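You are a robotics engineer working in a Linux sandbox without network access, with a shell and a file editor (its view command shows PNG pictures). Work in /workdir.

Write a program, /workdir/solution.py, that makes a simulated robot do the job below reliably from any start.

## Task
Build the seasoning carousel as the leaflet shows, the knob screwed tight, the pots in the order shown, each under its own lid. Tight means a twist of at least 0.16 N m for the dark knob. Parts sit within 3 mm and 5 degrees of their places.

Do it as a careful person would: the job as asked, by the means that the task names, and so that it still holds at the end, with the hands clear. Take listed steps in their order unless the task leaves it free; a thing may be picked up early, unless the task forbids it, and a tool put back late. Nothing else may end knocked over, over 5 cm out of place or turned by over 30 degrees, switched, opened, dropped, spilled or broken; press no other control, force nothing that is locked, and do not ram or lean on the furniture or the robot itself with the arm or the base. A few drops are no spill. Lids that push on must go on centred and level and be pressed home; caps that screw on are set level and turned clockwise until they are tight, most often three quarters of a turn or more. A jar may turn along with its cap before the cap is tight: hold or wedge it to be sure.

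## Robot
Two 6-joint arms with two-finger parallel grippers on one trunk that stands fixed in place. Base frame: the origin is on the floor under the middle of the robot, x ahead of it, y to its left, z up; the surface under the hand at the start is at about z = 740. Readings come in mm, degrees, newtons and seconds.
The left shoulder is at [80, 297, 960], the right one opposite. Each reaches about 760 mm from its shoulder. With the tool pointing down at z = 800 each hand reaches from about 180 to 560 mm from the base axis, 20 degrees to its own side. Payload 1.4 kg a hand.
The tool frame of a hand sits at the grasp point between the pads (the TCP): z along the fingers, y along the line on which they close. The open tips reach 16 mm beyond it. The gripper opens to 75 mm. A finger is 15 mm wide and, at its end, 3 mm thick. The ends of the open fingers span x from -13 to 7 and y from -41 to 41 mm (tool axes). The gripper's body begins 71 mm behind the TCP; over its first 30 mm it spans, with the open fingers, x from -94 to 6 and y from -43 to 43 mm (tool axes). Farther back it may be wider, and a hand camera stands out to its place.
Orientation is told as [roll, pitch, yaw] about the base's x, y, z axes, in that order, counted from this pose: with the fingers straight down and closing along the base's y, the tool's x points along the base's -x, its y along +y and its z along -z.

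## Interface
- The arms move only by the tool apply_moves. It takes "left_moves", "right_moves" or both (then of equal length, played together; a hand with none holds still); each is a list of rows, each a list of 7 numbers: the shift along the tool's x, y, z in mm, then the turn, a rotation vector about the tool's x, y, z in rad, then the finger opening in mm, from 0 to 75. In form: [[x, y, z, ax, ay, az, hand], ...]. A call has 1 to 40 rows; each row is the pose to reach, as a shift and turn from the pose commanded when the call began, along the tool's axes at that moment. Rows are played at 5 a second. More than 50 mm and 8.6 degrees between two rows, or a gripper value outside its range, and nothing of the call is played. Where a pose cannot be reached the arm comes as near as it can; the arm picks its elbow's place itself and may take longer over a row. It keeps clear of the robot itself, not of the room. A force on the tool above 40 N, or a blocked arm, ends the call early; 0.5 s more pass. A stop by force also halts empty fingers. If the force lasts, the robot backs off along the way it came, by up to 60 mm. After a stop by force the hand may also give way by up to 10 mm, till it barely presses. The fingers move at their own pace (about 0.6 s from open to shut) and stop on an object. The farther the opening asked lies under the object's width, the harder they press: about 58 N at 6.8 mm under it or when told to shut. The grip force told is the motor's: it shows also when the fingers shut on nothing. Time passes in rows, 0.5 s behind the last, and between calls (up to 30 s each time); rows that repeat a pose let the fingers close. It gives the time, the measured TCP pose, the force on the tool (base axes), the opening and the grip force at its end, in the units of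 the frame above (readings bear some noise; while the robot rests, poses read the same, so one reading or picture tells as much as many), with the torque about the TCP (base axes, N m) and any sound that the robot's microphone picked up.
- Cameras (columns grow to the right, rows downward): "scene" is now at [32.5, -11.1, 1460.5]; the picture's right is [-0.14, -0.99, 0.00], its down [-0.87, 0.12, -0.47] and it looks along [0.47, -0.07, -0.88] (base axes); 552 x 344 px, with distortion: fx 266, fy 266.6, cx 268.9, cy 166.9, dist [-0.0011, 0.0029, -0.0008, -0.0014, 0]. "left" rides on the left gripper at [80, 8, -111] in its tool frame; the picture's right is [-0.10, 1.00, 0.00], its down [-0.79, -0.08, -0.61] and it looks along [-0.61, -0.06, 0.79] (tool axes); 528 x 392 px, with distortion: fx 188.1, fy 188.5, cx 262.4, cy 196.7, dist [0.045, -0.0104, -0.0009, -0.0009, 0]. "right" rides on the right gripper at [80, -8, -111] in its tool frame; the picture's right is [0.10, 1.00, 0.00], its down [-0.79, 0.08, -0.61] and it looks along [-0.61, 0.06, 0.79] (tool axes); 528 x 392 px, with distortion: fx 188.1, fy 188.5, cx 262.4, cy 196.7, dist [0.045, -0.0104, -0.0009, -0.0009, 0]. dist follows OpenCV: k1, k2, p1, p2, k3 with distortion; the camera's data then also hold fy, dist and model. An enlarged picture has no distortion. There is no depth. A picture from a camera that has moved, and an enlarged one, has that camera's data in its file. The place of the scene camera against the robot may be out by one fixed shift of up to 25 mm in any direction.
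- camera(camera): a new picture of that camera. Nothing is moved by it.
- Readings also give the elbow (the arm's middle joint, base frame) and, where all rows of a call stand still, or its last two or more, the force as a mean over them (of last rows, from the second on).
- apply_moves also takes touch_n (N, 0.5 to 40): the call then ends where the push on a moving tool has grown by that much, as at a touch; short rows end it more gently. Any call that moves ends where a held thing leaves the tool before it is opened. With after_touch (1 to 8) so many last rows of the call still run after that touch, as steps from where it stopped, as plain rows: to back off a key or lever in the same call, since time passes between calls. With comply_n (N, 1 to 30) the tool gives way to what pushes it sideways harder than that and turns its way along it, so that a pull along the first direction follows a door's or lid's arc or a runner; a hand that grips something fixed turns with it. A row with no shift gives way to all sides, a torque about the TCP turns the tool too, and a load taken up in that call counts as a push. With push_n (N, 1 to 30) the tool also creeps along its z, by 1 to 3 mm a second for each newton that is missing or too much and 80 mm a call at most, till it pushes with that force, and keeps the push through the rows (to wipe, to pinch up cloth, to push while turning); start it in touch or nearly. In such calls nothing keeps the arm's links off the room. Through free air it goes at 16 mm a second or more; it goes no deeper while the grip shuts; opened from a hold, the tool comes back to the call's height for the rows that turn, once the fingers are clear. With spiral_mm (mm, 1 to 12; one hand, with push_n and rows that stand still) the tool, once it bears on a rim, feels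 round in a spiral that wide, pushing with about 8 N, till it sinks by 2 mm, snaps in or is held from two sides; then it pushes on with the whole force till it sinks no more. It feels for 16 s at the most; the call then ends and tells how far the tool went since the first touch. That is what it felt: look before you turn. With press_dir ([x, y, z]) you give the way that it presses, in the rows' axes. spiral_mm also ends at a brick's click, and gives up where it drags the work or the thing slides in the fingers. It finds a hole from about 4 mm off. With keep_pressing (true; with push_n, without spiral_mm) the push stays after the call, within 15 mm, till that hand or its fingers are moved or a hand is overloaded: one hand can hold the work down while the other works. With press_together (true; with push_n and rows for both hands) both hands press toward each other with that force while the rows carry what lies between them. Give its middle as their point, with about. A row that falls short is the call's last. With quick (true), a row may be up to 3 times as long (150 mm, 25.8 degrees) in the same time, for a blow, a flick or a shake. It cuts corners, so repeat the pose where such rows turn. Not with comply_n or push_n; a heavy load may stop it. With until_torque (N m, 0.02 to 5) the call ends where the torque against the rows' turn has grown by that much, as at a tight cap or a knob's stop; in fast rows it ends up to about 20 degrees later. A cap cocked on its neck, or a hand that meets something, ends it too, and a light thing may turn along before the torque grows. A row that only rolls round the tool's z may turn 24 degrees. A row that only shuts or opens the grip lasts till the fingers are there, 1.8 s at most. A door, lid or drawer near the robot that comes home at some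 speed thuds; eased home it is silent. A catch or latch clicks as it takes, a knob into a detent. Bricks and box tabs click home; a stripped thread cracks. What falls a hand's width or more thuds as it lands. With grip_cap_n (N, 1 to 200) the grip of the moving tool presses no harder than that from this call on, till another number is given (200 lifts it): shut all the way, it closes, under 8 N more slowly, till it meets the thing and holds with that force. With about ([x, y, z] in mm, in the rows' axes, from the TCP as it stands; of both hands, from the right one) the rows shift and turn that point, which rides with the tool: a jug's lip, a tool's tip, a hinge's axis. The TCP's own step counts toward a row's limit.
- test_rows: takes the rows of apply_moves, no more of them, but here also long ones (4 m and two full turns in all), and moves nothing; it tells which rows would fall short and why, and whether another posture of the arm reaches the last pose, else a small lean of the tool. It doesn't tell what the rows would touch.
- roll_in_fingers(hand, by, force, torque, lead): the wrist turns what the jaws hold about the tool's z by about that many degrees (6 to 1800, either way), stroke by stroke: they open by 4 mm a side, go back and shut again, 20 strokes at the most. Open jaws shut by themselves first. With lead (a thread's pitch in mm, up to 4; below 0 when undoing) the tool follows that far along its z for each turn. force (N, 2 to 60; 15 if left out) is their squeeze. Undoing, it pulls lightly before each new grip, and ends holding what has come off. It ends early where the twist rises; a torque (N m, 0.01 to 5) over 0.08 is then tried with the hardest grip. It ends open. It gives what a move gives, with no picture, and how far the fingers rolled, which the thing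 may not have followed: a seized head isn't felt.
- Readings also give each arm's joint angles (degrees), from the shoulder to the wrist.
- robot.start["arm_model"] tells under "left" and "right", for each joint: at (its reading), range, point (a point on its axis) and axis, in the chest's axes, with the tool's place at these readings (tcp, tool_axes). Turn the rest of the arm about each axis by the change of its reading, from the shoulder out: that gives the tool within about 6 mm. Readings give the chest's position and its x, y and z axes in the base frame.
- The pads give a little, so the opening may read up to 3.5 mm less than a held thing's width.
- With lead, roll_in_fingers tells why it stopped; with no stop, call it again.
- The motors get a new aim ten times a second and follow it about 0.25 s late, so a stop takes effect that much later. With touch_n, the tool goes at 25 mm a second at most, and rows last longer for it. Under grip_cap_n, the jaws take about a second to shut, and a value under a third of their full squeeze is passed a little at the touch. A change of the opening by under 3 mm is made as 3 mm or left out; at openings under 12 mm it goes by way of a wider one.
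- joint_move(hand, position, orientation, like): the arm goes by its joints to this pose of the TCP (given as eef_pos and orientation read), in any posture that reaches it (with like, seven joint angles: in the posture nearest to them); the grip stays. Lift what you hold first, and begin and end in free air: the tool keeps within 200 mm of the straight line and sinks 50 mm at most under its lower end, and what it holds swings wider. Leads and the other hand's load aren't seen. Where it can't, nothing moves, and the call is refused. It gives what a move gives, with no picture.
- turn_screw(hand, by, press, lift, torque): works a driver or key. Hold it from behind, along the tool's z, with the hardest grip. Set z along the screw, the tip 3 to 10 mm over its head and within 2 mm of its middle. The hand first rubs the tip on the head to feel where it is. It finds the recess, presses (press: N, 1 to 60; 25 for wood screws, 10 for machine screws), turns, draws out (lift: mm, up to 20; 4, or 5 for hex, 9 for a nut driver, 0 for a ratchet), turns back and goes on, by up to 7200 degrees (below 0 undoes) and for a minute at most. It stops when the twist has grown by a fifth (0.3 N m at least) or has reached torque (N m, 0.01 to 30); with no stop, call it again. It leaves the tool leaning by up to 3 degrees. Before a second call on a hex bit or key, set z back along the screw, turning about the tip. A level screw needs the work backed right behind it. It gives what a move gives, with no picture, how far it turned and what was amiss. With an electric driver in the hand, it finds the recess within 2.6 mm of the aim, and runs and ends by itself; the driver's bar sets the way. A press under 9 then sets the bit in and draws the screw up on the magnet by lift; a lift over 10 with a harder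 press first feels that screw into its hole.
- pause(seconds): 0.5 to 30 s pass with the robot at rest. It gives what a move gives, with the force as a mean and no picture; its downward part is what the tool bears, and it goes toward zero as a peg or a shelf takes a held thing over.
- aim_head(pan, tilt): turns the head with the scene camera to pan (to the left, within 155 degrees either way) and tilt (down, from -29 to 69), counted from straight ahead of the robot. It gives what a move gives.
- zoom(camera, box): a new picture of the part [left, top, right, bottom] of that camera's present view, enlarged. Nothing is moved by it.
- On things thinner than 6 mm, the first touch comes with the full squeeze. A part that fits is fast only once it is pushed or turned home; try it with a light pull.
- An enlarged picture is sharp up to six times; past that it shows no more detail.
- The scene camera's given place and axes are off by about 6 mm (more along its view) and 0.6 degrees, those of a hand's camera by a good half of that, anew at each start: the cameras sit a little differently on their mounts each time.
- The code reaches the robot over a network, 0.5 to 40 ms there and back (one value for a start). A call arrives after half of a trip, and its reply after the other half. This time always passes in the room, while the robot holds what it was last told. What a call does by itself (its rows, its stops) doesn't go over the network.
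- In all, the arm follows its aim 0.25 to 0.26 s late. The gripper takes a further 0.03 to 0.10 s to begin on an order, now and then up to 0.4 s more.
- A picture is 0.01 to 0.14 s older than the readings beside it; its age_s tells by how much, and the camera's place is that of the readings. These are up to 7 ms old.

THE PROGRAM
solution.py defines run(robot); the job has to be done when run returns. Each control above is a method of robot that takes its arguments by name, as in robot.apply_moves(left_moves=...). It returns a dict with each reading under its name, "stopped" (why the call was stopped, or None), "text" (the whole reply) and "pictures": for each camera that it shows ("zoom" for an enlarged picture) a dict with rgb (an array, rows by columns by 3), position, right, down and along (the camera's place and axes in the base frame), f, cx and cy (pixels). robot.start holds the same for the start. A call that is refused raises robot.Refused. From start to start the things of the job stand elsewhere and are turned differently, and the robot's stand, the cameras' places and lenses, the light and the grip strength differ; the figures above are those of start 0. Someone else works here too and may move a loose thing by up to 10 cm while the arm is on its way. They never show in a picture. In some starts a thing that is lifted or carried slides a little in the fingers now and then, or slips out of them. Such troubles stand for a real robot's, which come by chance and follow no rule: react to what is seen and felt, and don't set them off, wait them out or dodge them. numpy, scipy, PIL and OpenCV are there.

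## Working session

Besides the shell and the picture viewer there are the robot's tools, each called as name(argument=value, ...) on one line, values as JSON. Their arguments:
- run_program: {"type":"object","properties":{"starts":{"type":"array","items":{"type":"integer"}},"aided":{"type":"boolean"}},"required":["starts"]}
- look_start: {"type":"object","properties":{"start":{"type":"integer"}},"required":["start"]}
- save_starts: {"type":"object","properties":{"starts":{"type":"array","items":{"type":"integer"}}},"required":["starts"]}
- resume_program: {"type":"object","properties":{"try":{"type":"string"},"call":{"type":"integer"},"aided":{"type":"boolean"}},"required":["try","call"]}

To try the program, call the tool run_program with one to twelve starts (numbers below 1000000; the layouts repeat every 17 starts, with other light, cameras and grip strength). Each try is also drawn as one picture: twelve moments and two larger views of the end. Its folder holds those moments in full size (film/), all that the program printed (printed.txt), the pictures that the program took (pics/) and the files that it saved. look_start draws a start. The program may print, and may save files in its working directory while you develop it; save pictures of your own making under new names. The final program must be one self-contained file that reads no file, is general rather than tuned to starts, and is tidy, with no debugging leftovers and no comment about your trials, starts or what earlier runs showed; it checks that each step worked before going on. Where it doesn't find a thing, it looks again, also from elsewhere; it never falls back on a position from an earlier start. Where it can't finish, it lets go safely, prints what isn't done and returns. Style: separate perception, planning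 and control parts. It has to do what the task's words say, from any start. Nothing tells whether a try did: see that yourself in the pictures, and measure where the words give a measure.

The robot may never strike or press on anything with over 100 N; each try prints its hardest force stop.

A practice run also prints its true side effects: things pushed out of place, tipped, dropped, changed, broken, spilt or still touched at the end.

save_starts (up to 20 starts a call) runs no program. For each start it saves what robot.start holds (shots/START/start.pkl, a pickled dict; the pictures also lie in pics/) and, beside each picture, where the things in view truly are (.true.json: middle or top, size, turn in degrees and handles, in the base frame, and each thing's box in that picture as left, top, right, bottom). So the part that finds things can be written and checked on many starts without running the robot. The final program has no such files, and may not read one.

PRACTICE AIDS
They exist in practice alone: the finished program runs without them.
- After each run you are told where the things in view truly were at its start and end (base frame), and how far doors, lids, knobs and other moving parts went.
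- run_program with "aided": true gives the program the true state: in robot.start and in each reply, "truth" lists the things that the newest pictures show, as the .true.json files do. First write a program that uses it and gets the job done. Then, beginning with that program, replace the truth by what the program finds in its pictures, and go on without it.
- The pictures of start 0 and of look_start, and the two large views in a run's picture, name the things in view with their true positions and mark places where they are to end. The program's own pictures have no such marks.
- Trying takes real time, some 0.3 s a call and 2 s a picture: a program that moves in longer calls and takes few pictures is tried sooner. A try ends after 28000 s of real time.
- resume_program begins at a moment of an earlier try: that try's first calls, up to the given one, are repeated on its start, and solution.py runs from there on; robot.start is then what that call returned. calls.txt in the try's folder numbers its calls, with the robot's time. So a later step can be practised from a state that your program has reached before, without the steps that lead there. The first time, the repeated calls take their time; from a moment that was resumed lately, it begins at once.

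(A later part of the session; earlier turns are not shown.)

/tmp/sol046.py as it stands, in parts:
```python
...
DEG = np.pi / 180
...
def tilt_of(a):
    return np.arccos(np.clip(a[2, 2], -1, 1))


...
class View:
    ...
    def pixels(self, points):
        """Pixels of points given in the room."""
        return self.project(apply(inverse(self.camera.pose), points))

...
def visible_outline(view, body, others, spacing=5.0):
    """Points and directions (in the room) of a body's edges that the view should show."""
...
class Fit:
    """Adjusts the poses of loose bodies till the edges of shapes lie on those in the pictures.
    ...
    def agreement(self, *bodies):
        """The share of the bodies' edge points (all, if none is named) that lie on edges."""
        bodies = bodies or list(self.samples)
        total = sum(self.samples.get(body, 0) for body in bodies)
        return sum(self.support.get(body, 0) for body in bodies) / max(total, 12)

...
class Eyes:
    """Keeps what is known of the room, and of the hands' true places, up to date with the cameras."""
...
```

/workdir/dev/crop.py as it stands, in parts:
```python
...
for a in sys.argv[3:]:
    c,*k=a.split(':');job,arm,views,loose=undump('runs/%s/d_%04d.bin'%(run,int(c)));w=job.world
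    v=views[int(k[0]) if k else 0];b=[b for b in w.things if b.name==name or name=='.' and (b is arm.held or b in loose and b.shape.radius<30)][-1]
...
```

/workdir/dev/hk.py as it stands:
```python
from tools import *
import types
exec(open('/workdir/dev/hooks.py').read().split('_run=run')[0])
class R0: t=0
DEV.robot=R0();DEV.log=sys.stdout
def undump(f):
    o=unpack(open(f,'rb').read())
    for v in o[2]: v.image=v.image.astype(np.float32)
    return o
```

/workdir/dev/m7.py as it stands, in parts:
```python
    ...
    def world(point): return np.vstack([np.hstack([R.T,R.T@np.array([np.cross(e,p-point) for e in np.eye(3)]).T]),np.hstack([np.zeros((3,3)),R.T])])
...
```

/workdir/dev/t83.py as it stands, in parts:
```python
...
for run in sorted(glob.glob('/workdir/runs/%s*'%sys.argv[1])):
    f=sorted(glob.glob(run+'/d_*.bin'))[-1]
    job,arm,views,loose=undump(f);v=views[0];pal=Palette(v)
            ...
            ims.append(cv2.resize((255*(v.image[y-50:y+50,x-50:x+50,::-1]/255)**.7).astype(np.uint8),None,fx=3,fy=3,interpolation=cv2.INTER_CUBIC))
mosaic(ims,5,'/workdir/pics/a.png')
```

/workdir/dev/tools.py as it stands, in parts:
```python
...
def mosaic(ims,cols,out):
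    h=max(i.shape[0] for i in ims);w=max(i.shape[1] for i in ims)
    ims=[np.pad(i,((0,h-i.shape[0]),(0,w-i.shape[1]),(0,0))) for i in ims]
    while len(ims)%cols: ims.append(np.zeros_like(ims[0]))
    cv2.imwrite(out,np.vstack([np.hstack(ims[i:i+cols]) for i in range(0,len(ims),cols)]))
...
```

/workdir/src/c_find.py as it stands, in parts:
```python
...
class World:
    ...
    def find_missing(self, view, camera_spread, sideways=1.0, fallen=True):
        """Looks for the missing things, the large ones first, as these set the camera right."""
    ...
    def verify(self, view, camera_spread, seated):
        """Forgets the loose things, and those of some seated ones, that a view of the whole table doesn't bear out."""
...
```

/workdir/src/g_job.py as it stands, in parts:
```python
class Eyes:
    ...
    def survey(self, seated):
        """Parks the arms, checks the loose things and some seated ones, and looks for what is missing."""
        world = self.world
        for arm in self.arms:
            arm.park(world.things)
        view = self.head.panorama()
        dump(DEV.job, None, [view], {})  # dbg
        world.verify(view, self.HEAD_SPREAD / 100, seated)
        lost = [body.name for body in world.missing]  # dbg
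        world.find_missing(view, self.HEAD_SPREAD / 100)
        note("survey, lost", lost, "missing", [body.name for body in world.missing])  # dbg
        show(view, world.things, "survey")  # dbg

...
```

run_program(starts=[17,18,19,20,21,22,23,24,25,26])

```text
start 17: the program ran to its end; ended at 1458 s after 768 calls; force stops 0; side effects: none; picture: runs/047_start17/film.png
truly, at the start (base frame, mm): brass bush middle [649.0, 313.0, 766.0], turned 97.0 degrees; ball cage middle [687.0, 116.0, 752.0], turned -175.0 degrees; steel ball middle [270.0, 158.0, 750.0], turned -161.0 degrees; steel ball middle [683.0, 376.0, 750.0], turned -155.0 degrees; steel ball middle [584.0, 346.0, 750.0], turned 148.0 degrees; steel ball middle [468.0, 199.0, 750.0], turned 146.0 degrees; steel ball middle [268.0, 98.0, 750.0], turned 15.0 degrees; steel ball middle [355.0, 279.0, 750.0], turned -37.0 degrees; steel ball middle [706.0, 235.0, 750.0], turned -61.0 degrees; steel ball middle [369.0, 353.0, 750.0], turned 160.0 degrees; gold platter middle [690.0, -117.0, 756.0], turned -91.0 degrees; red pot middle [680.0, -305.0, 761.0], turned 14.0 degrees; red lid middle [328.0, 87.0, 754.0], turned -171.0 degrees; green pot middle [346.0, -323.0, 761.0], turned 180.0 degrees; green lid middle [296.0, -18.0, 754.0], turned -50.0 degrees; blue pot middle [414.0, -396.0, 761.0], turned 59.0 degrees
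truly, at the end (base frame, mm): gold platter middle [506.0, 50.0, 788.0], turned -87.0 degrees; red pot middle [680.0, -305.0, 761.0], turned 14.0 degrees; red lid middle [328.0, 87.0, 754.0], turned -171.0 degrees; green pot middle [508.0, 5.0, 803.0], turned -179.0 degrees; green lid middle [296.0, -18.0, 754.0], turned -50.0 degrees; blue pot middle [414.0, -396.0, 761.0], turned 59.0 degrees; blue lid middle [378.0, -41.0, 754.0], turned -8.0 degrees; yellow pot middle [444.0, -198.0, 761.0], turned -99.0 degrees; yellow lid middle [467.0, -315.0, 754.0], turned -166.0 degrees; dark knob middle [505.0, 50.0, 824.0], turned 120.0 degrees
Gave up: the green pot isn't to be seen. Not done: green pot, red pot, blue pot, yellow pot, green lid, red lid, blue lid, yellow lid.
calls 768 pics 286 cpu 531

start 18: the program ran to its end; ended at 1402 s after 776 calls; force stops 0; side effects: none; picture: runs/047_start18/film.png
truly, at the start (base frame, mm): brass bush middle [489.0, 136.0, 766.0], turned 113.0 degrees; ball cage middle [674.0, 194.0, 752.0], turned -92.0 degrees; steel ball middle [373.0, 156.0, 750.0], turned -81.0 degrees; steel ball middle [343.0, 293.0, 750.0], turned -86.0 degrees; steel ball middle [424.0, 152.0, 750.0], turned -87.0 degrees; steel ball middle [341.0, 96.0, 750.0], turned -18.0 degrees; steel ball middle [750.0, 347.0, 750.0], turned 50.0 degrees; steel ball middle [419.0, 112.0, 750.0], turned 52.0 degrees; steel ball middle [374.0, 35.0, 750.0], turned 83.0 degrees; steel ball middle [488.0, 469.0, 750.0], turned 171.0 degrees; gold platter middle [685.0, -150.0, 756.0], turned -90.0 degrees; red pot middle [311.0, -58.0, 761.0], turned -131.0 degrees; red lid middle [697.0, 29.0, 754.0], turned -44.0 degrees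; green pot middle [421.0, -132.0, 761.0], turned -13.0 degrees; green lid middle [518.0, -315.0, 754.0], turned 170.0 degrees; blue pot middle [450.0, -266.0, 761.0], turned -4.0 degrees
truly, at the end (base frame, mm): gold platter middle [505.0, 0.0, 788.0], turned -94.0 degrees; red pot middle [311.0, -58.0, 761.0], turned -131.0 degrees; red lid middle [697.0, 29.0, 754.0], turned -44.0 degrees; green pot middle [541.0, -51.0, 805.0], turned 61.0 degrees; green lid middle [518.0, -315.0, 754.0], turned 170.0 degrees; blue pot middle [450.0, -266.0, 761.0], turned -4.0 degrees; blue lid middle [497.0, -173.0, 754.0], turned -151.0 degrees; yellow pot middle [409.0, -413.0, 761.0], turned -24.0 degrees; yellow lid middle [305.0, -275.0, 754.0], turned 54.0 degrees; dark knob middle [505.0, 0.0, 824.0], turned -17.0 degrees
Gave up: the green pot isn't to be seen. Not done: green pot, red pot, blue pot, yellow pot, green lid, red lid, blue lid, yellow lid.
calls 776 pics 280 cpu 449

start 19: the program ran to its end; ended at 1560 s after 1027 calls; force stops 0; side effects: none; picture: runs/047_start19/film.png
truly, at the start (base frame, mm): brass bush middle [392.0, 20.0, 766.0], turned 109.0 degrees; ball cage middle [687.0, 155.0, 752.0], turned 18.0 degrees; steel ball middle [352.0, 83.0, 750.0], turned -128.0 degrees; steel ball middle [358.0, 231.0, 750.0], turned -20.0 degrees; steel ball middle [457.0, 107.0, 750.0], turned 94.0 degrees; steel ball middle [548.0, 117.0, 750.0], turned 70.0 degrees; steel ball middle [401.0, 229.0, 750.0], turned 18.0 degrees; steel ball middle [449.0, 415.0, 750.0], turned 44.0 degrees; steel ball middle [481.0, 348.0, 750.0], turned 88.0 degrees; gold platter middle [740.0, -167.0, 756.0], turned -89.0 degrees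; red pot middle [600.0, -344.0, 761.0], turned -26.0 degrees; red lid middle [425.0, -205.0, 754.0], turned 74.0 degrees; green pot middle [698.0, -484.0, 761.0], turned 169.0 degrees; green lid middle [546.0, -542.0, 754.0], turned -152.0 degrees; blue pot middle [340.0, -307.0, 761.0], turned 3.0 degrees; blue lid middle [492.0, -333.0, 754.0], turned -65.0 degrees
truly, at the end (base frame, mm): gold platter middle [555.0, -50.0, 788.0], turned -91.0 degrees; red pot middle [601.0, -98.0, 799.0], turned 21.0 degrees; red lid middle [544.0, -133.0, 793.0], turned 152.0 degrees; green pot middle [603.0, -4.0, 799.0], turned -155.0 degrees; green lid middle [604.0, -4.0, 827.0], turned -94.0 degrees; blue pot middle [509.0, -3.0, 799.0], turned 13.0 degrees; blue lid middle [492.0, -333.0, 754.0], turned -65.0 degrees; yellow pot middle [507.0, -96.0, 799.0], turned 175.0 degrees; yellow lid middle [447.0, -475.0, 754.0], turned 36.0 degrees; dark knob middle [555.0, -50.0, 824.0], turned -150.0 degrees
Gave up: the red lid isn't to be seen. Not done: red lid, blue lid, yellow lid.
calls 1027 pics 396 cpu 380

start 20: the program ran to its end; ended at 738 s after 516 calls; force stops 0; side effects: none; picture: runs/047_start20/film.png
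truly, at the start (base frame, mm): brass bush middle [634.0, 84.0, 766.0], turned 19.0 degrees; ball cage middle [685.0, -40.0, 752.0], turned 3.0 degrees; steel ball middle [403.0, 343.0, 750.0], turned -145.0 degrees; steel ball middle [605.0, 200.0, 750.0], turned -113.0 degrees; steel ball middle [357.0, 223.0, 750.0], turned 147.0 degrees; steel ball middle [702.0, 95.0, 750.0], turned 48.0 degrees; steel ball middle [305.0, 297.0, 750.0], turned -1.0 degrees; steel ball middle [421.0, 52.0, 750.0], turned -52.0 degrees; steel ball middle [550.0, 124.0, 750.0], turned -58.0 degrees; steel ball middle [473.0, 50.0, 750.0], turned 60.0 degrees; gold platter middle [685.0, -250.0, 756.0], turned -90.0 degrees; red pot middle [606.0, -408.0, 761.0], turned 88.0 degrees; red lid middle [334.0, -81.0, 754.0], turned -50.0 degrees; green pot middle [538.0, -452.0, 761.0], turned -79.0 degrees; green lid middle [363.0, -302.0, 754.0], turned 14.0 degrees; blue pot middle [742.0, -451.0, 761.0], turned 55.0 degrees
truly, at the end (base frame, mm): brass bush middle [505.0, -100.0, 778.0], turned -1.0 degrees; ball cage middle [505.0, -99.0, 768.0], turned 27.0 degrees; steel ball middle [479.0, -47.0, 762.0], turned 166.0 degrees; steel ball middle [556.0, -73.0, 762.0], turned -135.0 degrees; steel ball middle [450.0, -81.0, 762.0], turned 130.0 degrees; steel ball middle [560.0, -117.0, 762.0], turned -11.0 degrees; steel ball middle [486.0, -154.0, 762.0], turned -78.0 degrees; steel ball middle [531.0, -151.0, 762.0], turned -50.0 degrees; steel ball middle [523.0, -43.0, 762.0], turned -77.0 degrees; steel ball middle [453.0, -125.0, 762.0], turned 37.0 degrees; gold platter middle [620.0, -195.0, 773.0], turned -90.0 degrees; red pot middle [606.0, -408.0, 761.0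], turned 88.0 degrees; red lid middle [334.0, -81.0, 754.0], turned -50.0 degrees; green pot middle [538.0, -452.0, 761.0], turned -79.0 degrees; green lid middle [363.0, -302.0, 754.0], turned 14.0 degrees; blue pot middle [742.0, -451.0, 761.0], turned 55.0 degrees
Gave up: the ball 8 isn't to be seen. Not done: ball 8, platter, knob, green pot, red pot, blue pot, yellow pot, green lid, red lid, blue lid, yellow lid, tightening the knob.
calls 516 pics 227 cpu 185

start 21: the program ran to its end; ended at 765 s after 559 calls; force stops 0; side effects: none; picture: runs/047_start21/film.png
truly, at the start (base frame, mm): brass bush middle [447.0, 481.0, 766.0], turned -116.0 degrees; ball cage middle [641.0, 279.0, 752.0], turned -122.0 degrees; steel ball middle [261.0, 205.0, 750.0], turned 121.0 degrees; steel ball middle [393.0, 276.0, 750.0], turned 5.0 degrees; steel ball middle [333.0, 395.0, 750.0], turned -112.0 degrees; steel ball middle [393.0, 203.0, 750.0], turned 105.0 degrees; steel ball middle [543.0, 503.0, 750.0], turned -125.0 degrees; steel ball middle [345.0, 115.0, 750.0], turned -136.0 degrees; steel ball middle [500.0, 208.0, 750.0], turned -110.0 degrees; gold platter middle [690.0, -98.0, 756.0], turned -90.0 degrees; red pot middle [510.0, -319.0, 761.0], turned -143.0 degrees; red lid middle [235.0, -178.0, 754.0], turned 23.0 degrees; green pot middle [650.0, -252.0, 761.0], turned -162.0 degrees; green lid middle [459.0, -118.0, 754.0], turned 39.0 degrees; blue pot middle [374.0, -435.0, 761.0], turned -107.0 degrees; blue lid middle [355.0, -14.0, 754.0], turned 42.0 degrees
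truly, at the end (base frame, mm): brass bush middle [505.0, 50.0, 778.0], turned -178.0 degrees; gold platter middle [505.0, 50.0, 788.0], turned -90.0 degrees; red pot middle [510.0, -319.0, 761.0], turned -143.0 degrees; red lid middle [235.0, -178.0, 754.0], turned 23.0 degrees; green pot middle [650.0, -252.0, 761.0], turned -162.0 degrees; green lid middle [463.0, -113.0, 754.0], turned 39.0 degrees; blue pot middle [374.0, -435.0, 761.0], turned -107.0 degrees; blue lid middle [355.0, -14.0, 754.0], turned 42.0 degrees; yellow pot middle [427.0, -263.0, 761.0], turned -131.0 degrees; yellow lid middle [356.0, -128.0, 754.0], turned -143.0 degrees; dark knob middle [283.0, 371.0, 757.0], turned 163.0 degrees
Gave up: the ball 1 isn't to be seen. Not done: ball 1, ball 2, ball 3, ball 4, ball 5, ball 6, ball 7, ball 8, platter, knob, green pot, red pot, blue pot, yellow pot, green lid, red lid, blue lid, yellow lid, tightening the knob.
calls 559 pics 233 cpu 178

start 22: the program ran to its end; ended at 1366 s after 911 calls; force stops 0; side effects: none; picture: runs/047_start22/film.png
truly, at the start (base frame, mm): brass bush middle [301.0, -21.0, 766.0], turned -10.0 degrees; ball cage middle [673.0, 118.0, 752.0], turned -81.0 degrees; steel ball middle [521.0, 466.0, 750.0], turned -1.0 degrees; steel ball middle [269.0, 285.0, 750.0], turned 5.0 degrees; steel ball middle [546.0, 190.0, 750.0], turned -111.0 degrees; steel ball middle [416.0, 115.0, 750.0], turned 130.0 degrees; steel ball middle [481.0, 424.0, 750.0], turned 26.0 degrees; steel ball middle [669.0, 319.0, 750.0], turned 156.0 degrees; steel ball middle [353.0, -22.0, 750.0], turned 107.0 degrees; steel ball middle [282.0, 97.0, 750.0], turned 78.0 degrees; gold platter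 middle [685.0, -150.0, 756.0], turned -90.0 degrees; red pot middle [578.0, -344.0, 761.0], turned -123.0 degrees; red lid middle [455.0, -212.0, 754.0], turned -168.0 degrees; green pot middle [490.0, 154.0, 761.0], turned -101.0 degrees; green lid middle [724.0, -305.0, 754.0], turned 10.0 degrees; blue pot middle [531.0, -172.0, 761.0], turned -122.0 degrees
truly, at the end (base frame, mm): gold platter middle [506.0, 1.0, 788.0], turned -90.0 degrees; red pot middle [553.0, -46.0, 799.0], turned -81.0 degrees; red lid middle [552.0, -45.0, 827.0], turned -148.0 degrees; green pot middle [553.0, 48.0, 799.0], turned 133.0 degrees; green lid middle [553.0, 49.0, 827.0], turned 52.0 degrees; blue pot middle [459.0, 48.0, 799.0], turned -98.0 degrees; blue lid middle [459.0, 49.0, 827.0], turned 151.0 degrees; yellow pot middle [459.0, -45.0, 799.0], turned -75.0 degrees; yellow lid middle [459.0, -44.0, 827.0], turned -62.0 degrees; dark knob middle [505.0, 0.0, 824.0], turned -51.0 degrees
The carousel is built.
calls 911 pics 314 cpu 256

start 23: the program ran to its end; ended at 1307 s after 865 calls; force stops 0; side effects: none; picture: runs/047_start23/film.png
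truly, at the start (base frame, mm): brass bush middle [346.0, -181.0, 766.0], turned 19.0 degrees; ball cage middle [674.0, -15.0, 752.0], turned -96.0 degrees; steel ball middle [733.0, 113.0, 750.0], turned 116.0 degrees; steel ball middle [450.0, -79.0, 750.0], turned 95.0 degrees; steel ball middle [559.0, 111.0, 750.0], turned -56.0 degrees; steel ball middle [313.0, 34.0, 750.0], turned 12.0 degrees; steel ball middle [561.0, 36.0, 750.0], turned 28.0 degrees; steel ball middle [519.0, 215.0, 750.0], turned 62.0 degrees; steel ball middle [570.0, 159.0, 750.0], turned 9.0 degrees; steel ball middle [534.0, -49.0, 750.0], turned -152.0 degrees; gold platter middle [687.0, -335.0, 756.0], turned -90.0 degrees; red pot middle [244.0, -589.0, 761.0], turned -101.0 degrees; red lid middle [484.0, -660.0, 754.0], turned 2.0 degrees; green pot middle [307.0, -105.0, 761.0], turned 6.0 degrees; green lid middle [352.0, -279.0, 754.0], turned 37.0 degrees; blue pot middle [273.0, -469.0, 761.0], turned -163.0 degrees
truly, at the end (base frame, mm): ball cage middle [504.0, -200.0, 768.0], turned -114.0 degrees; gold platter middle [505.0, -200.0, 788.0], turned -92.0 degrees; red pot middle [549.0, -249.0, 799.0], turned -65.0 degrees; red lid middle [484.0, -660.0, 754.0], turned 2.0 degrees; green pot middle [553.0, -155.0, 799.0], turned -36.0 degrees; green lid middle [556.0, -101.0, 754.0], turned -28.0 degrees; blue pot middle [460.0, -152.0, 799.0], turned -61.0 degrees; blue lid middle [663.0, -505.0, 754.0], turned 157.0 degrees; yellow pot middle [457.0, -245.0, 799.0], turned -33.0 degrees; yellow lid middle [388.0, -424.0, 754.0], turned -156.0 degrees; dark knob middle [505.0, -200.0, 824.0], turned 53.0 degrees
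Gave up: the green lid is out of reach. Not done: green lid, red lid, blue lid, yellow lid.
calls 865 pics 341 cpu 294

start 24: the program ran to its end; ended at 1611 s after 1175 calls; force stops 0; side effects: none; picture: runs/047_start24/film.png
truly, at the start (base frame, mm): brass bush middle [272.0, -105.0, 766.0], turned 92.0 degrees; ball cage middle [699.0, 86.0, 752.0], turned 174.0 degrees; steel ball middle [610.0, 205.0, 750.0], turned -132.0 degrees; steel ball middle [481.0, 216.0, 750.0], turned -163.0 degrees; steel ball middle [646.0, -255.0, 750.0], turned -178.0 degrees; steel ball middle [305.0, 173.0, 750.0], turned 164.0 degrees; steel ball middle [303.0, 32.0, 750.0], turned 149.0 degrees; steel ball middle [403.0, -65.0, 750.0], turned 153.0 degrees; steel ball middle [353.0, 235.0, 750.0], turned 60.0 degrees; steel ball middle [332.0, 81.0, 750.0], turned -8.0 degrees; gold platter middle [639.0, -432.0, 756.0], turned 172.0 degrees; red pot middle [550.0, -615.0, 761.0], turned 52.0 degrees; red lid middle [638.0, -58.0, 754.0], turned -36.0 degrees; green pot middle [319.0, -169.0, 761.0], turned 36.0 degrees; green lid middle [733.0, -142.0, 754.0], turned -71.0 degrees; blue pot middle [382.0, -338.0, 761.0], turned -54.0 degrees
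truly, at the end (base frame, mm): steel ball middle [560.0, -182.0, 762.0], turned 145.0 degrees; gold platter middle [505.0, -201.0, 788.0], turned -178.0 degrees; red pot middle [554.0, -246.0, 799.0], turned 81.0 degrees; red lid middle [555.0, -246.0, 827.0], turned -55.0 degrees; green pot middle [551.0, -152.0, 799.0], turned 16.0 degrees; green lid middle [551.0, -151.0, 827.0], turned -87.0 degrees; blue pot middle [457.0, -156.0, 799.0], turned -13.0 degrees; blue lid middle [458.0, -156.0, 827.0], turned 62.0 degrees; yellow pot middle [461.0, -249.0, 799.0], turned -117.0 degrees; yellow lid middle [462.0, -249.0, 827.0], turned 25.0 degrees; dark knob middle [505.0, -200.0, 824.0], turned 71.0 degrees
The carousel is built.
calls 1175 pics 480 cpu 311

start 25: the program ran to its end; ended at 1229 s after 837 calls; force stops 0; side effects: none; picture: runs/047_start25/film.png
truly, at the start (base frame, mm): brass bush middle [714.0, 249.0, 766.0], turned 15.0 degrees; ball cage middle [694.0, 115.0, 752.0], turned -78.0 degrees; steel ball middle [266.0, 287.0, 750.0], turned 165.0 degrees; steel ball middle [558.0, 172.0, 750.0], turned 61.0 degrees; steel ball middle [354.0, 54.0, 750.0], turned -172.0 degrees; steel ball middle [359.0, -126.0, 750.0], turned 163.0 degrees; steel ball middle [538.0, 342.0, 750.0], turned -125.0 degrees; steel ball middle [612.0, 295.0, 750.0], turned 159.0 degrees; steel ball middle [442.0, 286.0, 756.0], turned 104.0 degrees; steel ball middle [542.0, 289.0, 750.0], turned 46.0 degrees; gold platter middle [685.0, -150.0, 756.0], turned -90.0 degrees; red pot middle [529.0, -237.0, 761.0], turned -89.0 degrees; red lid middle [494.0, -312.0, 754.0], turned 96.0 degrees; green pot middle [463.0, -147.0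, 761.0], turned 162.0 degrees; green lid middle [488.0, -440.0, 754.0], turned -160.0 degrees; blue pot middle [213.0, -127.0, 761.0], turned -65.0 degrees
truly, at the end (base frame, mm): gold platter middle [505.0, 0.0, 788.0], turned -89.0 degrees; red pot middle [552.0, -47.0, 799.0], turned -59.0 degrees; red lid middle [494.0, -312.0, 754.0], turned 96.0 degrees; green pot middle [551.0, 47.0, 799.0], turned 175.0 degrees; green lid middle [548.0, -189.0, 755.0], turned 145.0 degrees; blue pot middle [458.0, 45.0, 799.0], turned 17.0 degrees; blue lid middle [664.0, -367.0, 754.0], turned -35.0 degrees; yellow pot middle [460.0, -47.0, 799.0], turned -179.0 degrees; yellow lid middle [322.0, -244.0, 754.0], turned 1.0 degrees; dark knob middle [505.0, 0.0, 824.0], turned 103.0 degrees
Gave up: the green lid isn't to be seen. Not done: green lid, red lid, blue lid, yellow lid.
calls 837 pics 325 cpu 245

start 26: the program ran to its end; ended at 1809 s after 1236 calls; force stops 0; side effects: none; picture: runs/047_start26/film.png
truly, at the start (base frame, mm): brass bush middle [286.0, 372.0, 766.0], turned 30.0 degrees; ball cage middle [647.0, 160.0, 752.0], turned -87.0 degrees; steel ball middle [543.0, 387.0, 750.0], turned -3.0 degrees; steel ball middle [534.0, 163.0, 750.0], turned 148.0 degrees; steel ball middle [641.0, 328.0, 750.0], turned 87.0 degrees; steel ball middle [356.0, -58.0, 750.0], turned 164.0 degrees; steel ball middle [555.0, 316.0, 750.0], turned 117.0 degrees; steel ball middle [327.0, 303.0, 750.0], turned -172.0 degrees; steel ball middle [442.0, 141.0, 750.0], turned 156.0 degrees; steel ball middle [361.0, 74.0, 750.0], turned 34.0 degrees; gold platter middle [685.0, -150.0, 756.0], turned -90.0 degrees; red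 pot middle [547.0, -358.0, 761.0], turned 176.0 degrees; red lid middle [299.0, -202.0, 754.0], turned 81.0 degrees; green pot middle [690.0, 27.0, 761.0], turned -63.0 degrees; green lid middle [583.0, -506.0, 754.0], turned -92.0 degrees; blue pot middle [262.0, -304.0, 761.0], turned -70.0 degrees
truly, at the end (base frame, mm): gold platter middle [504.0, 0.0, 788.0], turned -99.0 degrees; red pot middle [543.0, -53.0, 799.0], turned -138.0 degrees; red lid middle [543.0, -53.0, 827.0], turned 54.0 degrees; green pot middle [557.0, 39.0, 799.0], turned -77.0 degrees; green lid middle [557.0, 38.0, 827.0], turned -36.0 degrees; blue pot middle [465.0, 54.0, 799.0], turned -22.0 degrees; blue lid middle [465.0, 54.0, 827.0], turned -38.0 degrees; yellow pot middle [452.0, -39.0, 799.0], turned 96.0 degrees; yellow lid middle [451.0, -39.0, 827.0], turned 82.0 degrees; dark knob middle [505.0, 0.0, 824.0], turned 21.0 degrees
The carousel is built.
calls 1236 pics 497 cpu 409
```

```bash
cd /workdir; for d in runs/047*; do echo "== $d $(head -1 $d/printed.txt | cut -c1-50)"; grep -v '^#' $d/log.txt | grep -E 'INJECTED|TROUBLE|survey, lost \[.[a-z]' | grep -v 'held thing left' | cut -c1-120 | awk '{$2="";print}' | sed 's/survey, lost//; s/row.*//' | tr '\n' ';' | cut -c1-1500; echo; done
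```

```text
== runs/047_start17 Gave up: the green pot isn't to be seen. Not done:
47  INJECTED bush ;62   ['bush'] missing [];117  INJECTED bush ;132   ['bush'] missing [];285  INJECTED ball 1 ;300   ['ball 6'] missing [];420  TROUBLE the platter isn't where it was;431   ['platter'] missing [];644  INJECTED green pot ;659   ['green pot'] missing [];671  INJECTED green pot ;686   ['green pot'] missing ['green pot'];727   ['green pot'] missing ['green pot'];768   ['green pot'] missing ['green pot'];768  TROUBLE the green pot isn't to be seen;

== runs/047_start18 Gave up: the green pot isn't to be seen. Not done:
85  INJECTED cage ;100   ['cage'] missing [];251  INJECTED ball 7 ;266   ['ball 8'] missing [];385  INJECTED knob ;400   ['knob'] missing [];413  INJECTED knob ;428   ['knob'] missing [];458  INJECTED knob ;473   ['knob'] missing [];667  INJECTED green pot ;684   ['green pot'] missing ['green pot'];730   ['green pot'] missing ['green pot'];776   ['green pot'] missing ['green pot'];776  TROUBLE the green pot isn't to be seen;

== runs/047_start19 Gave up: the red lid isn't to be seen. Not done: r
49  INJECTED bush ;66   ['bush', 'ball 4'] missing [];79  INJECTED bush ;94   ['bush'] missing [];274  INJECTED ball 1 ;289   ['ball 6'] missing [];353  INJECTED ball 7 ;368   ['ball 8'] missing [];653  INJECTED green pot ;668   ['green pot'] missing [];693   ['green pot'] missing [];822  INJECTED green lid ;837   ['green lid'] missing [];877  INJECTED red lid ;924  TROUBLE the fingers missed the red lid;935   ['red lid'] missing ['red lid'];981   ['red lid'] missing ['red lid'];1027   ['red lid'] missing ['red lid'];1027  TROUBLE the red lid isn't to be seen;

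== runs/047_start20 Gave up: the ball 8 isn't to be seen. Not done: ba
93  INJECTED cage ;108   ['cage'] missing [];111  TROUBLE the cage isn't where it was;122   ['cage'] missing [];151  TROUBLE the fingers missed the cage;162   ['cage'] missing [];282  INJECTED ball 6 ;347  INJECTED ball 1 ;362   ['ball 8'] missing [];400  INJECTED platter ;415   ['platter', 'ball 8'] missing [];433  TROUBLE the ball 8 isn't where it was;444   ['platter', 'ball 8'] missing ['ball 8'];480   ['platter', 'ball 8'] missing ['ball 8'];516   ['platter', 'ball 8'] missing ['ball 8'];516  TROUBLE the ball 8 isn't to be seen;

== runs/047_start21 Gave up: the ball 1 isn't to be seen. Not done: ba
164  INJECTED ball 4 ;179   ['ball 8'] missing [];304  INJECTED platter ;319   ['platter'] missing [];333  INJECTED platter ;348   ['platter', 'ball 1', 'ball 2', 'ball 3', 'ball 4', 'ball 5', 'ball 6', 'ball 7', 'ball 8'] mis;399   ['ball 1', 'ball 2', 'ball 3', 'ball 4', 'ball 5', 'ball 6', 'ball 7', 'ball 8'] missing ['ball;446  TROUBLE the fingers missed the ball 1;457   ['ball 1', 'ball 2', 'ball 3', 'ball 4', 'ball 5', 'ball 6', 'ball 7', 'ball 8'] missing ['ball;508   ['ball 1', 'ball 2', 'ball 3', 'ball 4', 'ball 5', 'ball 6', 'ball 7', 'ball 8'] missing ['ball;559   ['ball 1', 'ball 2', 'ball 3', 'ball 4', 'ball 5', 'ball 6', 'ball 7', 'ball 8'] missing ['ball;559  TROUBLE the ball 1 isn't to be seen;

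== runs/047_start22 The carousel is built.
48  INJECTED bush ;65   ['bush'] missing [];180  INJECTED ball 5 ;195   ['ball 5'] missing [];636   ['green pot'] missing [];728  INJECTED blue pot ;

== runs/047_start23 Gave up: the green lid is out of reach. Not done: 
47  INJECTED bush ;64   ['bush'] missing [];211  INJECTED ball 8 ;342  INJECTED platter ;357   ['platter'] missing [];647  INJECTED yellow pot ;662   ['yellow pot'] missing [];747  INJECTED green lid ;762   ['green lid'] missing [];775  INJECTED green lid ;790   ['green lid'] missing [];803  INJECTED green lid ;818   ['green lid'] missing [];830  INJECTED green lid ;847   ['green lid'] missing ['green lid'];865  TROUBLE the green lid is out of reach;

== runs/047_start24 The carousel is built.
92  TROUBLE the cage lies farther out than it seemed;117  INJECTED cage ;132   ['cage'] missing [];144  INJECTED cage ;161   ['cage'] missing [];164  TROUBLE the cage isn't where it was;175   ['cage'] missing [];212  TROUBLE the fingers missed the cage;223   ['cage'] missing [];256  TROUBLE the red lid isn't where it was;306  TROUBLE the fingers missed the cage;317   ['cage', 'red lid'] missing [];463  INJECTED ball 8 ;478   ['ball 8'] missing [];575  INJECTED green lid ;590   ['green lid'] missing [];623  INJECTED platter ;638   ['platter', 'green lid'] missing [];651  INJECTED platter ;666   ['platter'] missing [];918  INJECTED blue pot ;933   ['blue pot'] missing [];1070  INJECTED blue lid ;1121  INJECTED yellow lid ;1136   ['yellow lid'] missing [];

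== runs/047_start25 Gave up: the green lid isn't to be seen. Not done:
95  INJECTED cage ;110   ['cage'] missing [];180  INJECTED ball 8 ;195   ['ball 8'] missing [];546  INJECTED green pot ;619  INJECTED blue pot ;673  INJECTED yellow pot ;688   ['yellow pot'] missing [];740  INJECTED green lid ;755   ['green lid'] missing ['green lid'];796   ['green lid'] missing ['green lid'];837   ['green lid'] missing ['green lid'];837  TROUBLE the green lid isn't to be seen;

== runs/047_start26 The carousel is built.
47  INJECTED bush ;62   ['bush'] missing [];114  INJECTED bush ;129   ['bush'] missing [];135  TROUBLE the ball 1 isn't where it was;331  INJECTED ball 7 ;346   ['ball 7'] missing [];491  INJECTED knob ;506   ['knob'] missing [];705  INJECTED green pot ;722   ['green pot'] missing [];739  INJECTED green pot ;754   ['green pot'] missing [];850  INJECTED blue pot ;865   ['blue pot'] missing [];967  INJECTED red lid ;982   ['red lid'] missing [];1023  INJECTED blue lid ;1038   ['blue lid'] missing [];1079  INJECTED yellow lid ;1123  TROUBLE the fingers missed the yellow lid;1134   ['yellow lid'] missing [];1145  INJECTED yellow lid ;1160   ['yellow lid'] missing [];1173  INJECTED yellow lid ;
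```

```bash
cd /workdir && cat > dev/endpics.py <<'EOF'
from hk import *
ims=[]
for a in sys.argv[2:]:
    run='/workdir/runs/%s_start%s'%(sys.argv[1],a.split(':')[0])
    fs=sorted(glob.glob(run+'/d_*.bin'))
    if ':' in a: fs=[run+'/d_%04d.bin'%int(a.split(':')[1])]
    for f in fs[::-1]:
        job,arm,views,loose=undump(f)
        if arm is None: break
    v=views[0];x,y=v.pixels(job.world.base.position+(30,-40,30)).astype(int)
    im=cv2.resize((255*(v.image[max(y-190,0):y+170,x-250:x+250,::-1]/255)**.7).astype(np.uint8),(600,432),interpolation=cv2.INTER_CUBIC)
    cv2.putText(im,a,(5,20),0,.7,(0,255,255),2);ims.append(im)
mosaic(ims,3,'/workdir/pics/a.png')
EOF
cd dev && OMP_NUM_THREADS=1 python endpics.py 047 17 18 19 20 21 23 25
```

```text
(no output)
```

View /workdir/pics/a.png

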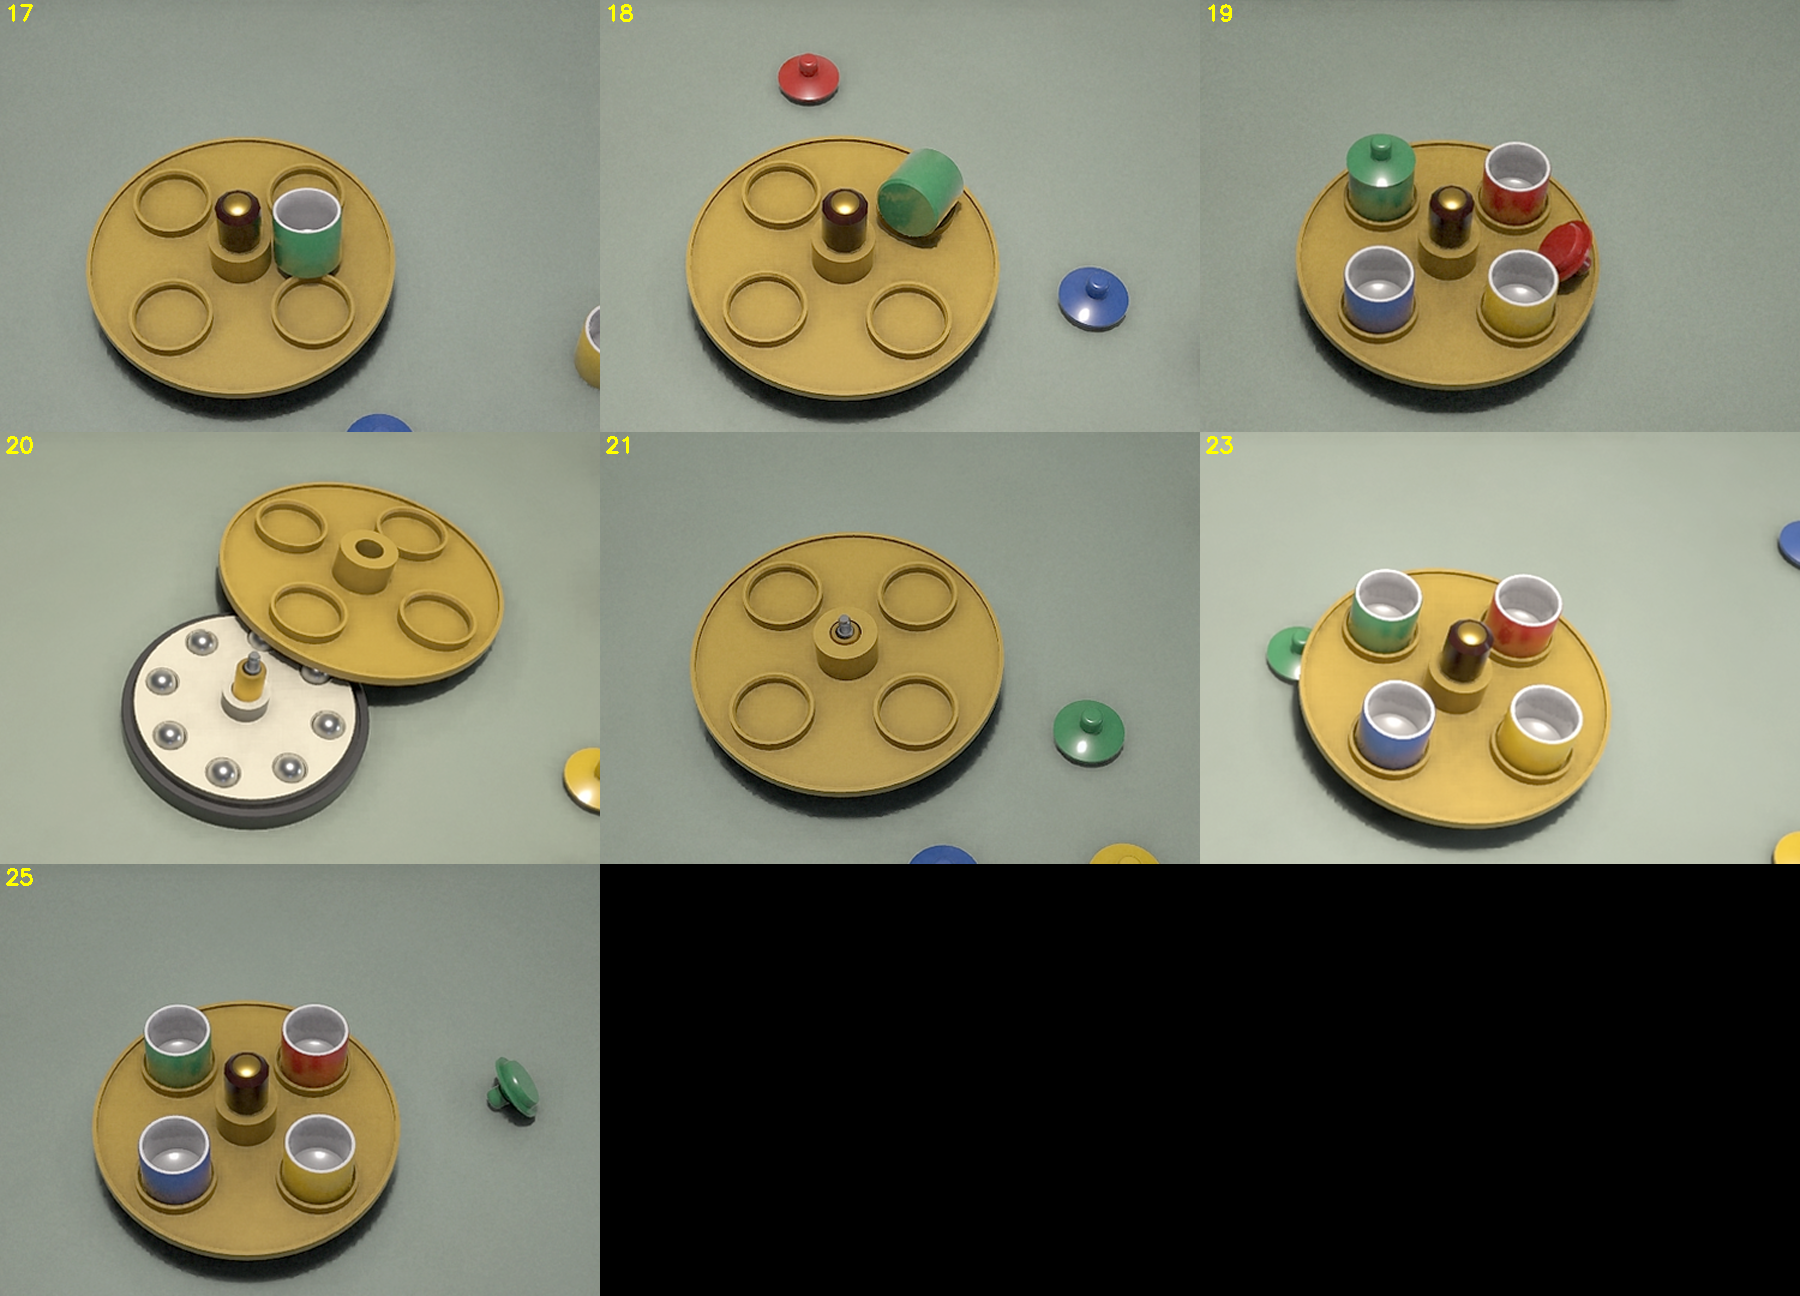

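```bash
cd /workdir && sed -n 110,250p src/b_fit.py; grep -v '^#' runs/047_start21/log.txt | sed -n '/333 .*INJ/,/ 399 /p' | cut -c1-200 | head -20; grep -E '^#  +(686) .*cand' runs/047_start17/log.txt | head -5;  grep -E '^#  +(684) .*cand' runs/047_start18/log.txt | head -5
```

```text
        index = np.arange(len(pixels))
        before, at, after = (slope[index, best + k] for k in range(3))
        fine = np.clip(0.5 * (before - after) / (before - 2 * at + after - 1e-6), -0.5, 0.5)
        return offsets[best] + fine, contrast[index, best] * peak[index, best]

    def edge_field(self):
        """Per pixel: how edge-like it is, and its edge's normal as a doubled angle."""
        if self._edges is None:
            smooth = np.log(cv2.GaussianBlur(self.image, (0, 0), 1.1) + 12)
            gx, gy = cv2.Sobel(smooth, -1, 1, 0) / 8, cv2.Sobel(smooth, -1, 0, 1) / 8
            xx, yy, xy = (gx * gx).sum(axis=2), (gy * gy).sum(axis=2), (gx * gy).sum(axis=2)
            power = xx + yy
            gain = 1 / (power + 0.035 ** 2)
            field = np.dstack([(xx - yy) * gain, 2 * xy * gain]) * (self.covered == 0)[..., None]
            self._edges = cv2.GaussianBlur(field.astype(np.float32), (0, 0), 0.8)
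        return self._edges


def visible_outline(view, body, others, spacing=5.0):
    """Points and directions (in the room) of a body's edges that the view should show."""
    place, eye = body.pose, view.camera.position
    middle = apply(place, UP * body.shape.height / 2)
    scale = view.mm_per_pixel(middle)
    reach = 1.6 * max(body.shape.radius, body.shape.height) / scale
    pixel = view.pixels(middle)
    if (pixel < -reach).any() or (pixel > np.array([view.width, view.height]) + reach).any():
        return np.zeros((0, 3)), np.zeros((0, 3))
    points, directions = body.shape.outline(apply(inverse(place), eye), spacing * scale)
    points, directions = apply(place, points), directions @ place[:3, :3].T
    keep = view.shows(view.pixels(points)) & ((points - eye) @ view.camera.pose[:3, 2] > 20)
    sight = unit(middle - eye)
    for other in others:
        if other is body or not keep.any():
            continue
        offset = other.position - eye
        along = offset @ sight
        room = body.shape.radius + other.shape.radius + body.shape.height / 2 + other.shape.height
        if along < np.linalg.norm(middle - eye) + room and np.linalg.norm(offset - along * sight) < room:
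            back = inverse(other.pose)
            keep &= ~other.shape.hides(apply(back, points), apply(back, eye))
    return points[keep], directions[keep]


class Fit:
    """Adjusts the poses of loose bodies till the edges of shapes lie on those in the pictures.

    loose maps each adjustable body to the spread of its pose: six standard deviations
    along its own axes, or a covariance. A body carries its children along.
    """

    def __init__(self, views, bodies, loose, occluders=None, reaches=(6, 4, 3, 2, 2)):
        self.views, self.loose = views, list(loose)
        self.roots = [np.diag(s) if np.ndim(s) == 1 else np.linalg.cholesky(s + 1e-12 * np.eye(6))
                      for s in (np.asarray(loose[body], float) for body in self.loose)]
        self.start = [body.local.copy() for body in self.loose]
        self.state = np.zeros(6 * len(self.loose))
        self.covariance = np.eye(len(self.state))
        self.support, self.samples = {}, {}
        for reach in reaches:
            self._step(views, bodies, bodies if occluders is None else occluders, reach)

    def _rows(self, view, body, occluders, reach):
        points, directions = visible_outline(view, body, occluders)
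        if len(points) < 4:
            return None
        pixels = view.pixels(points)
        normals = unit(view.pixels(points + 0.1 * directions) - pixels)[:, ::-1] * [1, -1]
        offsets, contrast = view.match_edges(pixels, normals, reach)
        pull = np.stack([((view.pixels(points + 0.1 * axis) - pixels) * normals).sum(axis=1) / 0.1
                         for axis in np.eye(3)], axis=1)
        jacobian = np.zeros((len(points), len(self.state)))
        for k, mover in enumerate(self.loose):
            sign = (mover in body.lineage()) - (mover in view.camera.lineage())
            if sign:
                place = mover.pose
                twist = np.c_[pull @ place[:3, :3], np.cross(points - place[:3, 3], pull) @ place[:3, :3]]
                jacobian[:, 6 * k:6 * k + 6] = sign * twist @ self.roots[k]
        noise = np.hypot(0.9, 0.4 * np.linalg.norm(pull, axis=1))
        return jacobian, offsets, np.clip((contrast - 0.05) / 0.12, 0, 1), noise

    def _step(self, views, bodies, occluders, reach):
        found = [(body, rows) for view in views for body in bodies
                 for rows in [self._rows(view, body, occluders, reach)] if rows]
        self.support, self.samples = {}, {}
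        if not found:
            return
        jacobian, offsets, trust, noise = (np.concatenate(column) for column in zip(*(rows for _, rows in found)))
        change, weights = np.zeros(len(self.state)), trust / noise ** 2
        for _ in range(4):
            information = jacobian.T @ (jacobian * weights[:, None]) + np.eye(len(self.state))
            change = np.linalg.solve(information, jacobian.T @ (weights * offsets) - self.state)
            misfit = offsets - jacobian @ change
            weights = trust / noise ** 2 / (1 + (misfit / (0.25 * reach + 0.3 * noise)) ** 2) ** 2
        self.state += change
        self.covariance = np.linalg.inv(information)
        for k, body in enumerate(self.loose):
            body.local = nudged(self.start[k], self.roots[k] @ self.state[6 * k:6 * k + 6])
        agrees = (np.abs(misfit) < noise) * trust
        at = 0
        for body, rows in found:
            count = len(rows[1])
            self.samples[body] = self.samples.get(body, 0) + count
            self.support[body] = self.support.get(body, 0) + agrees[at:at + count].sum()
            at += count

    def agreement(self, *bodies):
        """The share of the bodies' edge points (all, if none is named) that lie on edges."""
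        bodies = bodies or list(self.samples)
        total = sum(self.samples.get(body, 0) for body in bodies)
        return sum(self.support.get(body, 0) for body in bodies) / max(total, 12)

    def votes(self, *bodies):
        """How many more of the bodies' edge points lie on edges than off them."""
        return sum(2 * self.support.get(body, 0) - self.samples.get(body, 0) for body in bodies)

    def spread(self, body):
        """The covariance of a loose body's pose along its own axes."""
        k = self.loose.index(body)
        return self.roots[k] @ self.covariance[6 * k:6 * k + 6, 6 * k:6 * k + 6] @ self.roots[k].T

    def surprise(self, body):
        """By how many standard deviations a loose body was moved."""
        k = self.loose.index(body)
        return np.linalg.norm(self.state[6 * k:6 * k + 6])

    def undo(self):
        for body, start in zip(self.loose, self.start):
            body.local = start


def edge_scores(view, points, directions, motions):
    """How well edge points fit the picture after each of some rigid motions (n x 4 x 4, in the room)."""
    seen = inverse(view.camera.pose) @ motions
    moved = np.einsum("nij,kj->nki", seen[:, :3, :3], points) + seen[:, None, :3, 3]
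    pixels = view.project(moved)
    tangents = unit(view.project(moved + 0.1 * np.einsum("nij,kj->nki", seen[:, :3, :3], directions)) - pixels)
    field = view.sample(view.edge_field(), pixels)
    tx, ty = tangents[..., 0], tangents[..., 1]
    along = field[..., 0] * (ty * ty - tx * tx) - field[..., 1] * 2 * tx * ty
    shows = view.shows(pixels, 1)
    return (np.maximum(along, -0.1) * shows).sum(axis=1) / np.maximum(shows.sum(axis=1), 0.6 * len(points))
 333  478.0 INJECTED platter row 13 of 15 [512.8, 55.5, 886.8]
 333  478.0 stopped the held thing left the tool time_s: 478.0
left_eef_pos: [83.1, 533.6, 1004.4]
left_orientation: [1.2, -3.7, 78.6]
left_force: [0.2, 0.0, -0.9]
left_mean force: [0.14, -0.71, -0.52]
left_torque: [0.04, -0.02, 0.0]
left_grip_width: 34.2
left_finger_force: 0.0
left_joint angles: [-82.9, -1.9, 0.0, 100.3, 77.7, 90.9, -4.3]
left_el
 334  478.7 TROUBLE the right arm was stopped (the held thing left the tool)
 348  487.6 searched base 0.22 0.14 10.2
 348  487.6 loose
 348  487.6 survey, lost ['platter', 'ball 1', 'ball 2', 'ball 3', 'ball 4', 'ball 5', 'ball 6', 'ball 7', 'ball 8'] missing ['ball 1', 'ball 2', 'ball 3', 'ball 4', 'ball 5', 'ball 6', 'ball 7', 'bal
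 351  505.1 look 0.70 309 |  2.12 [-1.57  0.91  0.12 -0.08  0.09  0.  ]
 354  510.0 look 0.47 199 |  1.45 [ 0.8   0.89  0.49 -0.07  0.06 -0.13]
 357  514.2 look 0.00 0 |  0.00 [0. 0. 0. 0. 0. 0.]
 359  515.5 look 0.00 0 |  0.00 [0. 0. 0. 0. 0. 0.]
 361  516.9 look 0.00 0 |  0.00 [0. 0. 0. 0. 0. 0.]
#   686 1152.4 candidate pot 0 [504.26  -2.6  777.42] 0.47 0.50 True yellow 0.63 0.73
#   686 1152.4 candidate pot 0 [432.29  -7.21 783.72] 0.27 0.56 True yellow 0.99 1.14
#   686 1152.4 candidate pot 0 [ 528.46 -596.04  740.  ] 0.26 0.49 False green 0.00 0.10
#   686 1152.4 candidate pot 90 [508.49  17.3  799.82] 0.45 0.68 True green 0.58 0.75
#   686 1152.4 candidate pot 90 [626.78 682.21 762.4 ] 0.45 0.65 False blue 0.00 0.40
#   684 1103.6 candidate pot 0 [436.65  35.97 783.91] 0.27 0.47 True yellow 1.00 1.19
#   684 1103.6 candidate pot 0 [432.01 -50.61 783.91] 0.26 0.53 True yellow 1.00 1.18
#   684 1103.6 candidate pot 90 [587.1 591.  762.4] 0.46 0.48 False blue 0.00 0.37
#   684 1103.6 candidate pot 90 [460.99  41.98 806.31] 0.39 0.50 True yellow 0.94 1.20
#   684 1103.6 candidate pot 90 [556.31 681.4  762.4 ] 0.37 0.47 False blue 0.00 0.35
```

```bash
cd /workdir/dev && cat > t84.py <<'EOF'
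# re-run a stored survey with the present source and draw the found part
from hk import *
import re
quiet=len(sys.argv)>1 and sys.argv[1]=='-q'
if quiet: note=lambda *a,**k:0
ims=[]
for a in sys.argv[1+quiet:]:
    run,st,call,name=a.split(':');name=name.replace('_',' ')
    job,arm,views,loose=undump('/workdir/runs/%s_start%s/d_%04d.bin'%(run,st,int(call)));v=views[0];w=job.world
    b=[b for b in w.all if b.name==name][0];t=time.process_time()
    lids=[l for l in w.lids.values() if l in w.things]
    w.verify(v,Eyes.HEAD_SPREAD/100,set(job.unchecked));w.find_missing(v,Eyes.HEAD_SPREAD/100)
    ag=b.local is not None and Fit([v],[b],{b:np.full(6,1e-3)},w.things,(2,)).agreement()
    print(a,'missing',[m.name for m in w.missing],b.local is not None and '%s tilt %.0f agr %.2f'%(b.position,tilt_of(b.pose)/DEG,ag),'%.0fs'%(time.process_time()-t),flush=True)
    x,y=v.pixels((b if b.local is not None else w.base).position+(0,0,15)).astype(int);R=170 if b.shape.radius>30 or b.local is None else 70
    x=max(x,R);y=max(y,R);s=400/(2*R)
    im=cv2.resize((255*(v.image[y-R:y+R,x-R:x+R,::-1]/255)**.7).astype(np.uint8),(400,400),interpolation=cv2.INTER_CUBIC)
    for o in w.things:
        for p in v.pixels(visible_outline(v,o,w.things,4)[0]): cv2.circle(im,tuple((((p-(x-R,y-R)+.5)*s-.5)*16).astype(int).tolist()),14,(255,0,255) if o is b else (255,255,0),-1,cv2.LINE_AA,4)
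    cv2.putText(im,a,(5,20),0,.6,(0,255,255),2);ims.append(im)
mosaic(ims,4,'/workdir/pics/a.png')
EOF
OMP_NUM_THREADS=1 python t84.py -q 047:20:415:platter 047:20:108:cage 047:24:161:cage 047:24:132:cage 047:23:357:platter 047:24:638:platter 047:24:666:platter 047:21:319:platter 047:25:110:cage 047:18:100:cage 047:19:935:red_lid 047:26:1134:yellow_lid
```

```text
047:20:415:platter missing [] [ 636.87 -206.42  740.  ] tilt 0 agr 0.43 7s
047:20:108:cage missing [] [622.4  -72.17 740.  ] tilt 0 agr 0.43 3s
047:24:161:cage missing [] [ 570.12 -124.7   740.  ] tilt 0 agr 0.35 4s
047:24:132:cage missing [] [698.81  88.84 740.  ] tilt 0 agr 0.96 3s
047:23:357:platter missing [] [ 674.39 -315.5   740.  ] tilt 0 agr 0.53 6s
047:24:638:platter missing [] [ 614.78 -378.08  740.  ] tilt 0 agr 0.91 7s
047:24:666:platter missing [] [ 616.22 -378.46  740.  ] tilt 0 agr 0.91 6s
047:21:319:platter missing [] [661.52 -73.36 740.  ] tilt 0 agr 0.92 6s
047:25:110:cage missing [] [707.72 111.54 740.  ] tilt 0 agr 0.96 3s
047:18:100:cage missing [] [643.62 144.24 740.  ] tilt 0 agr 0.95 3s
047:19:935:red_lid missing ['red lid'] False 2s
047:26:1134:yellow_lid missing [] [ 475.4  -118.48  740.  ] tilt 0 agr 0.96 1s
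```

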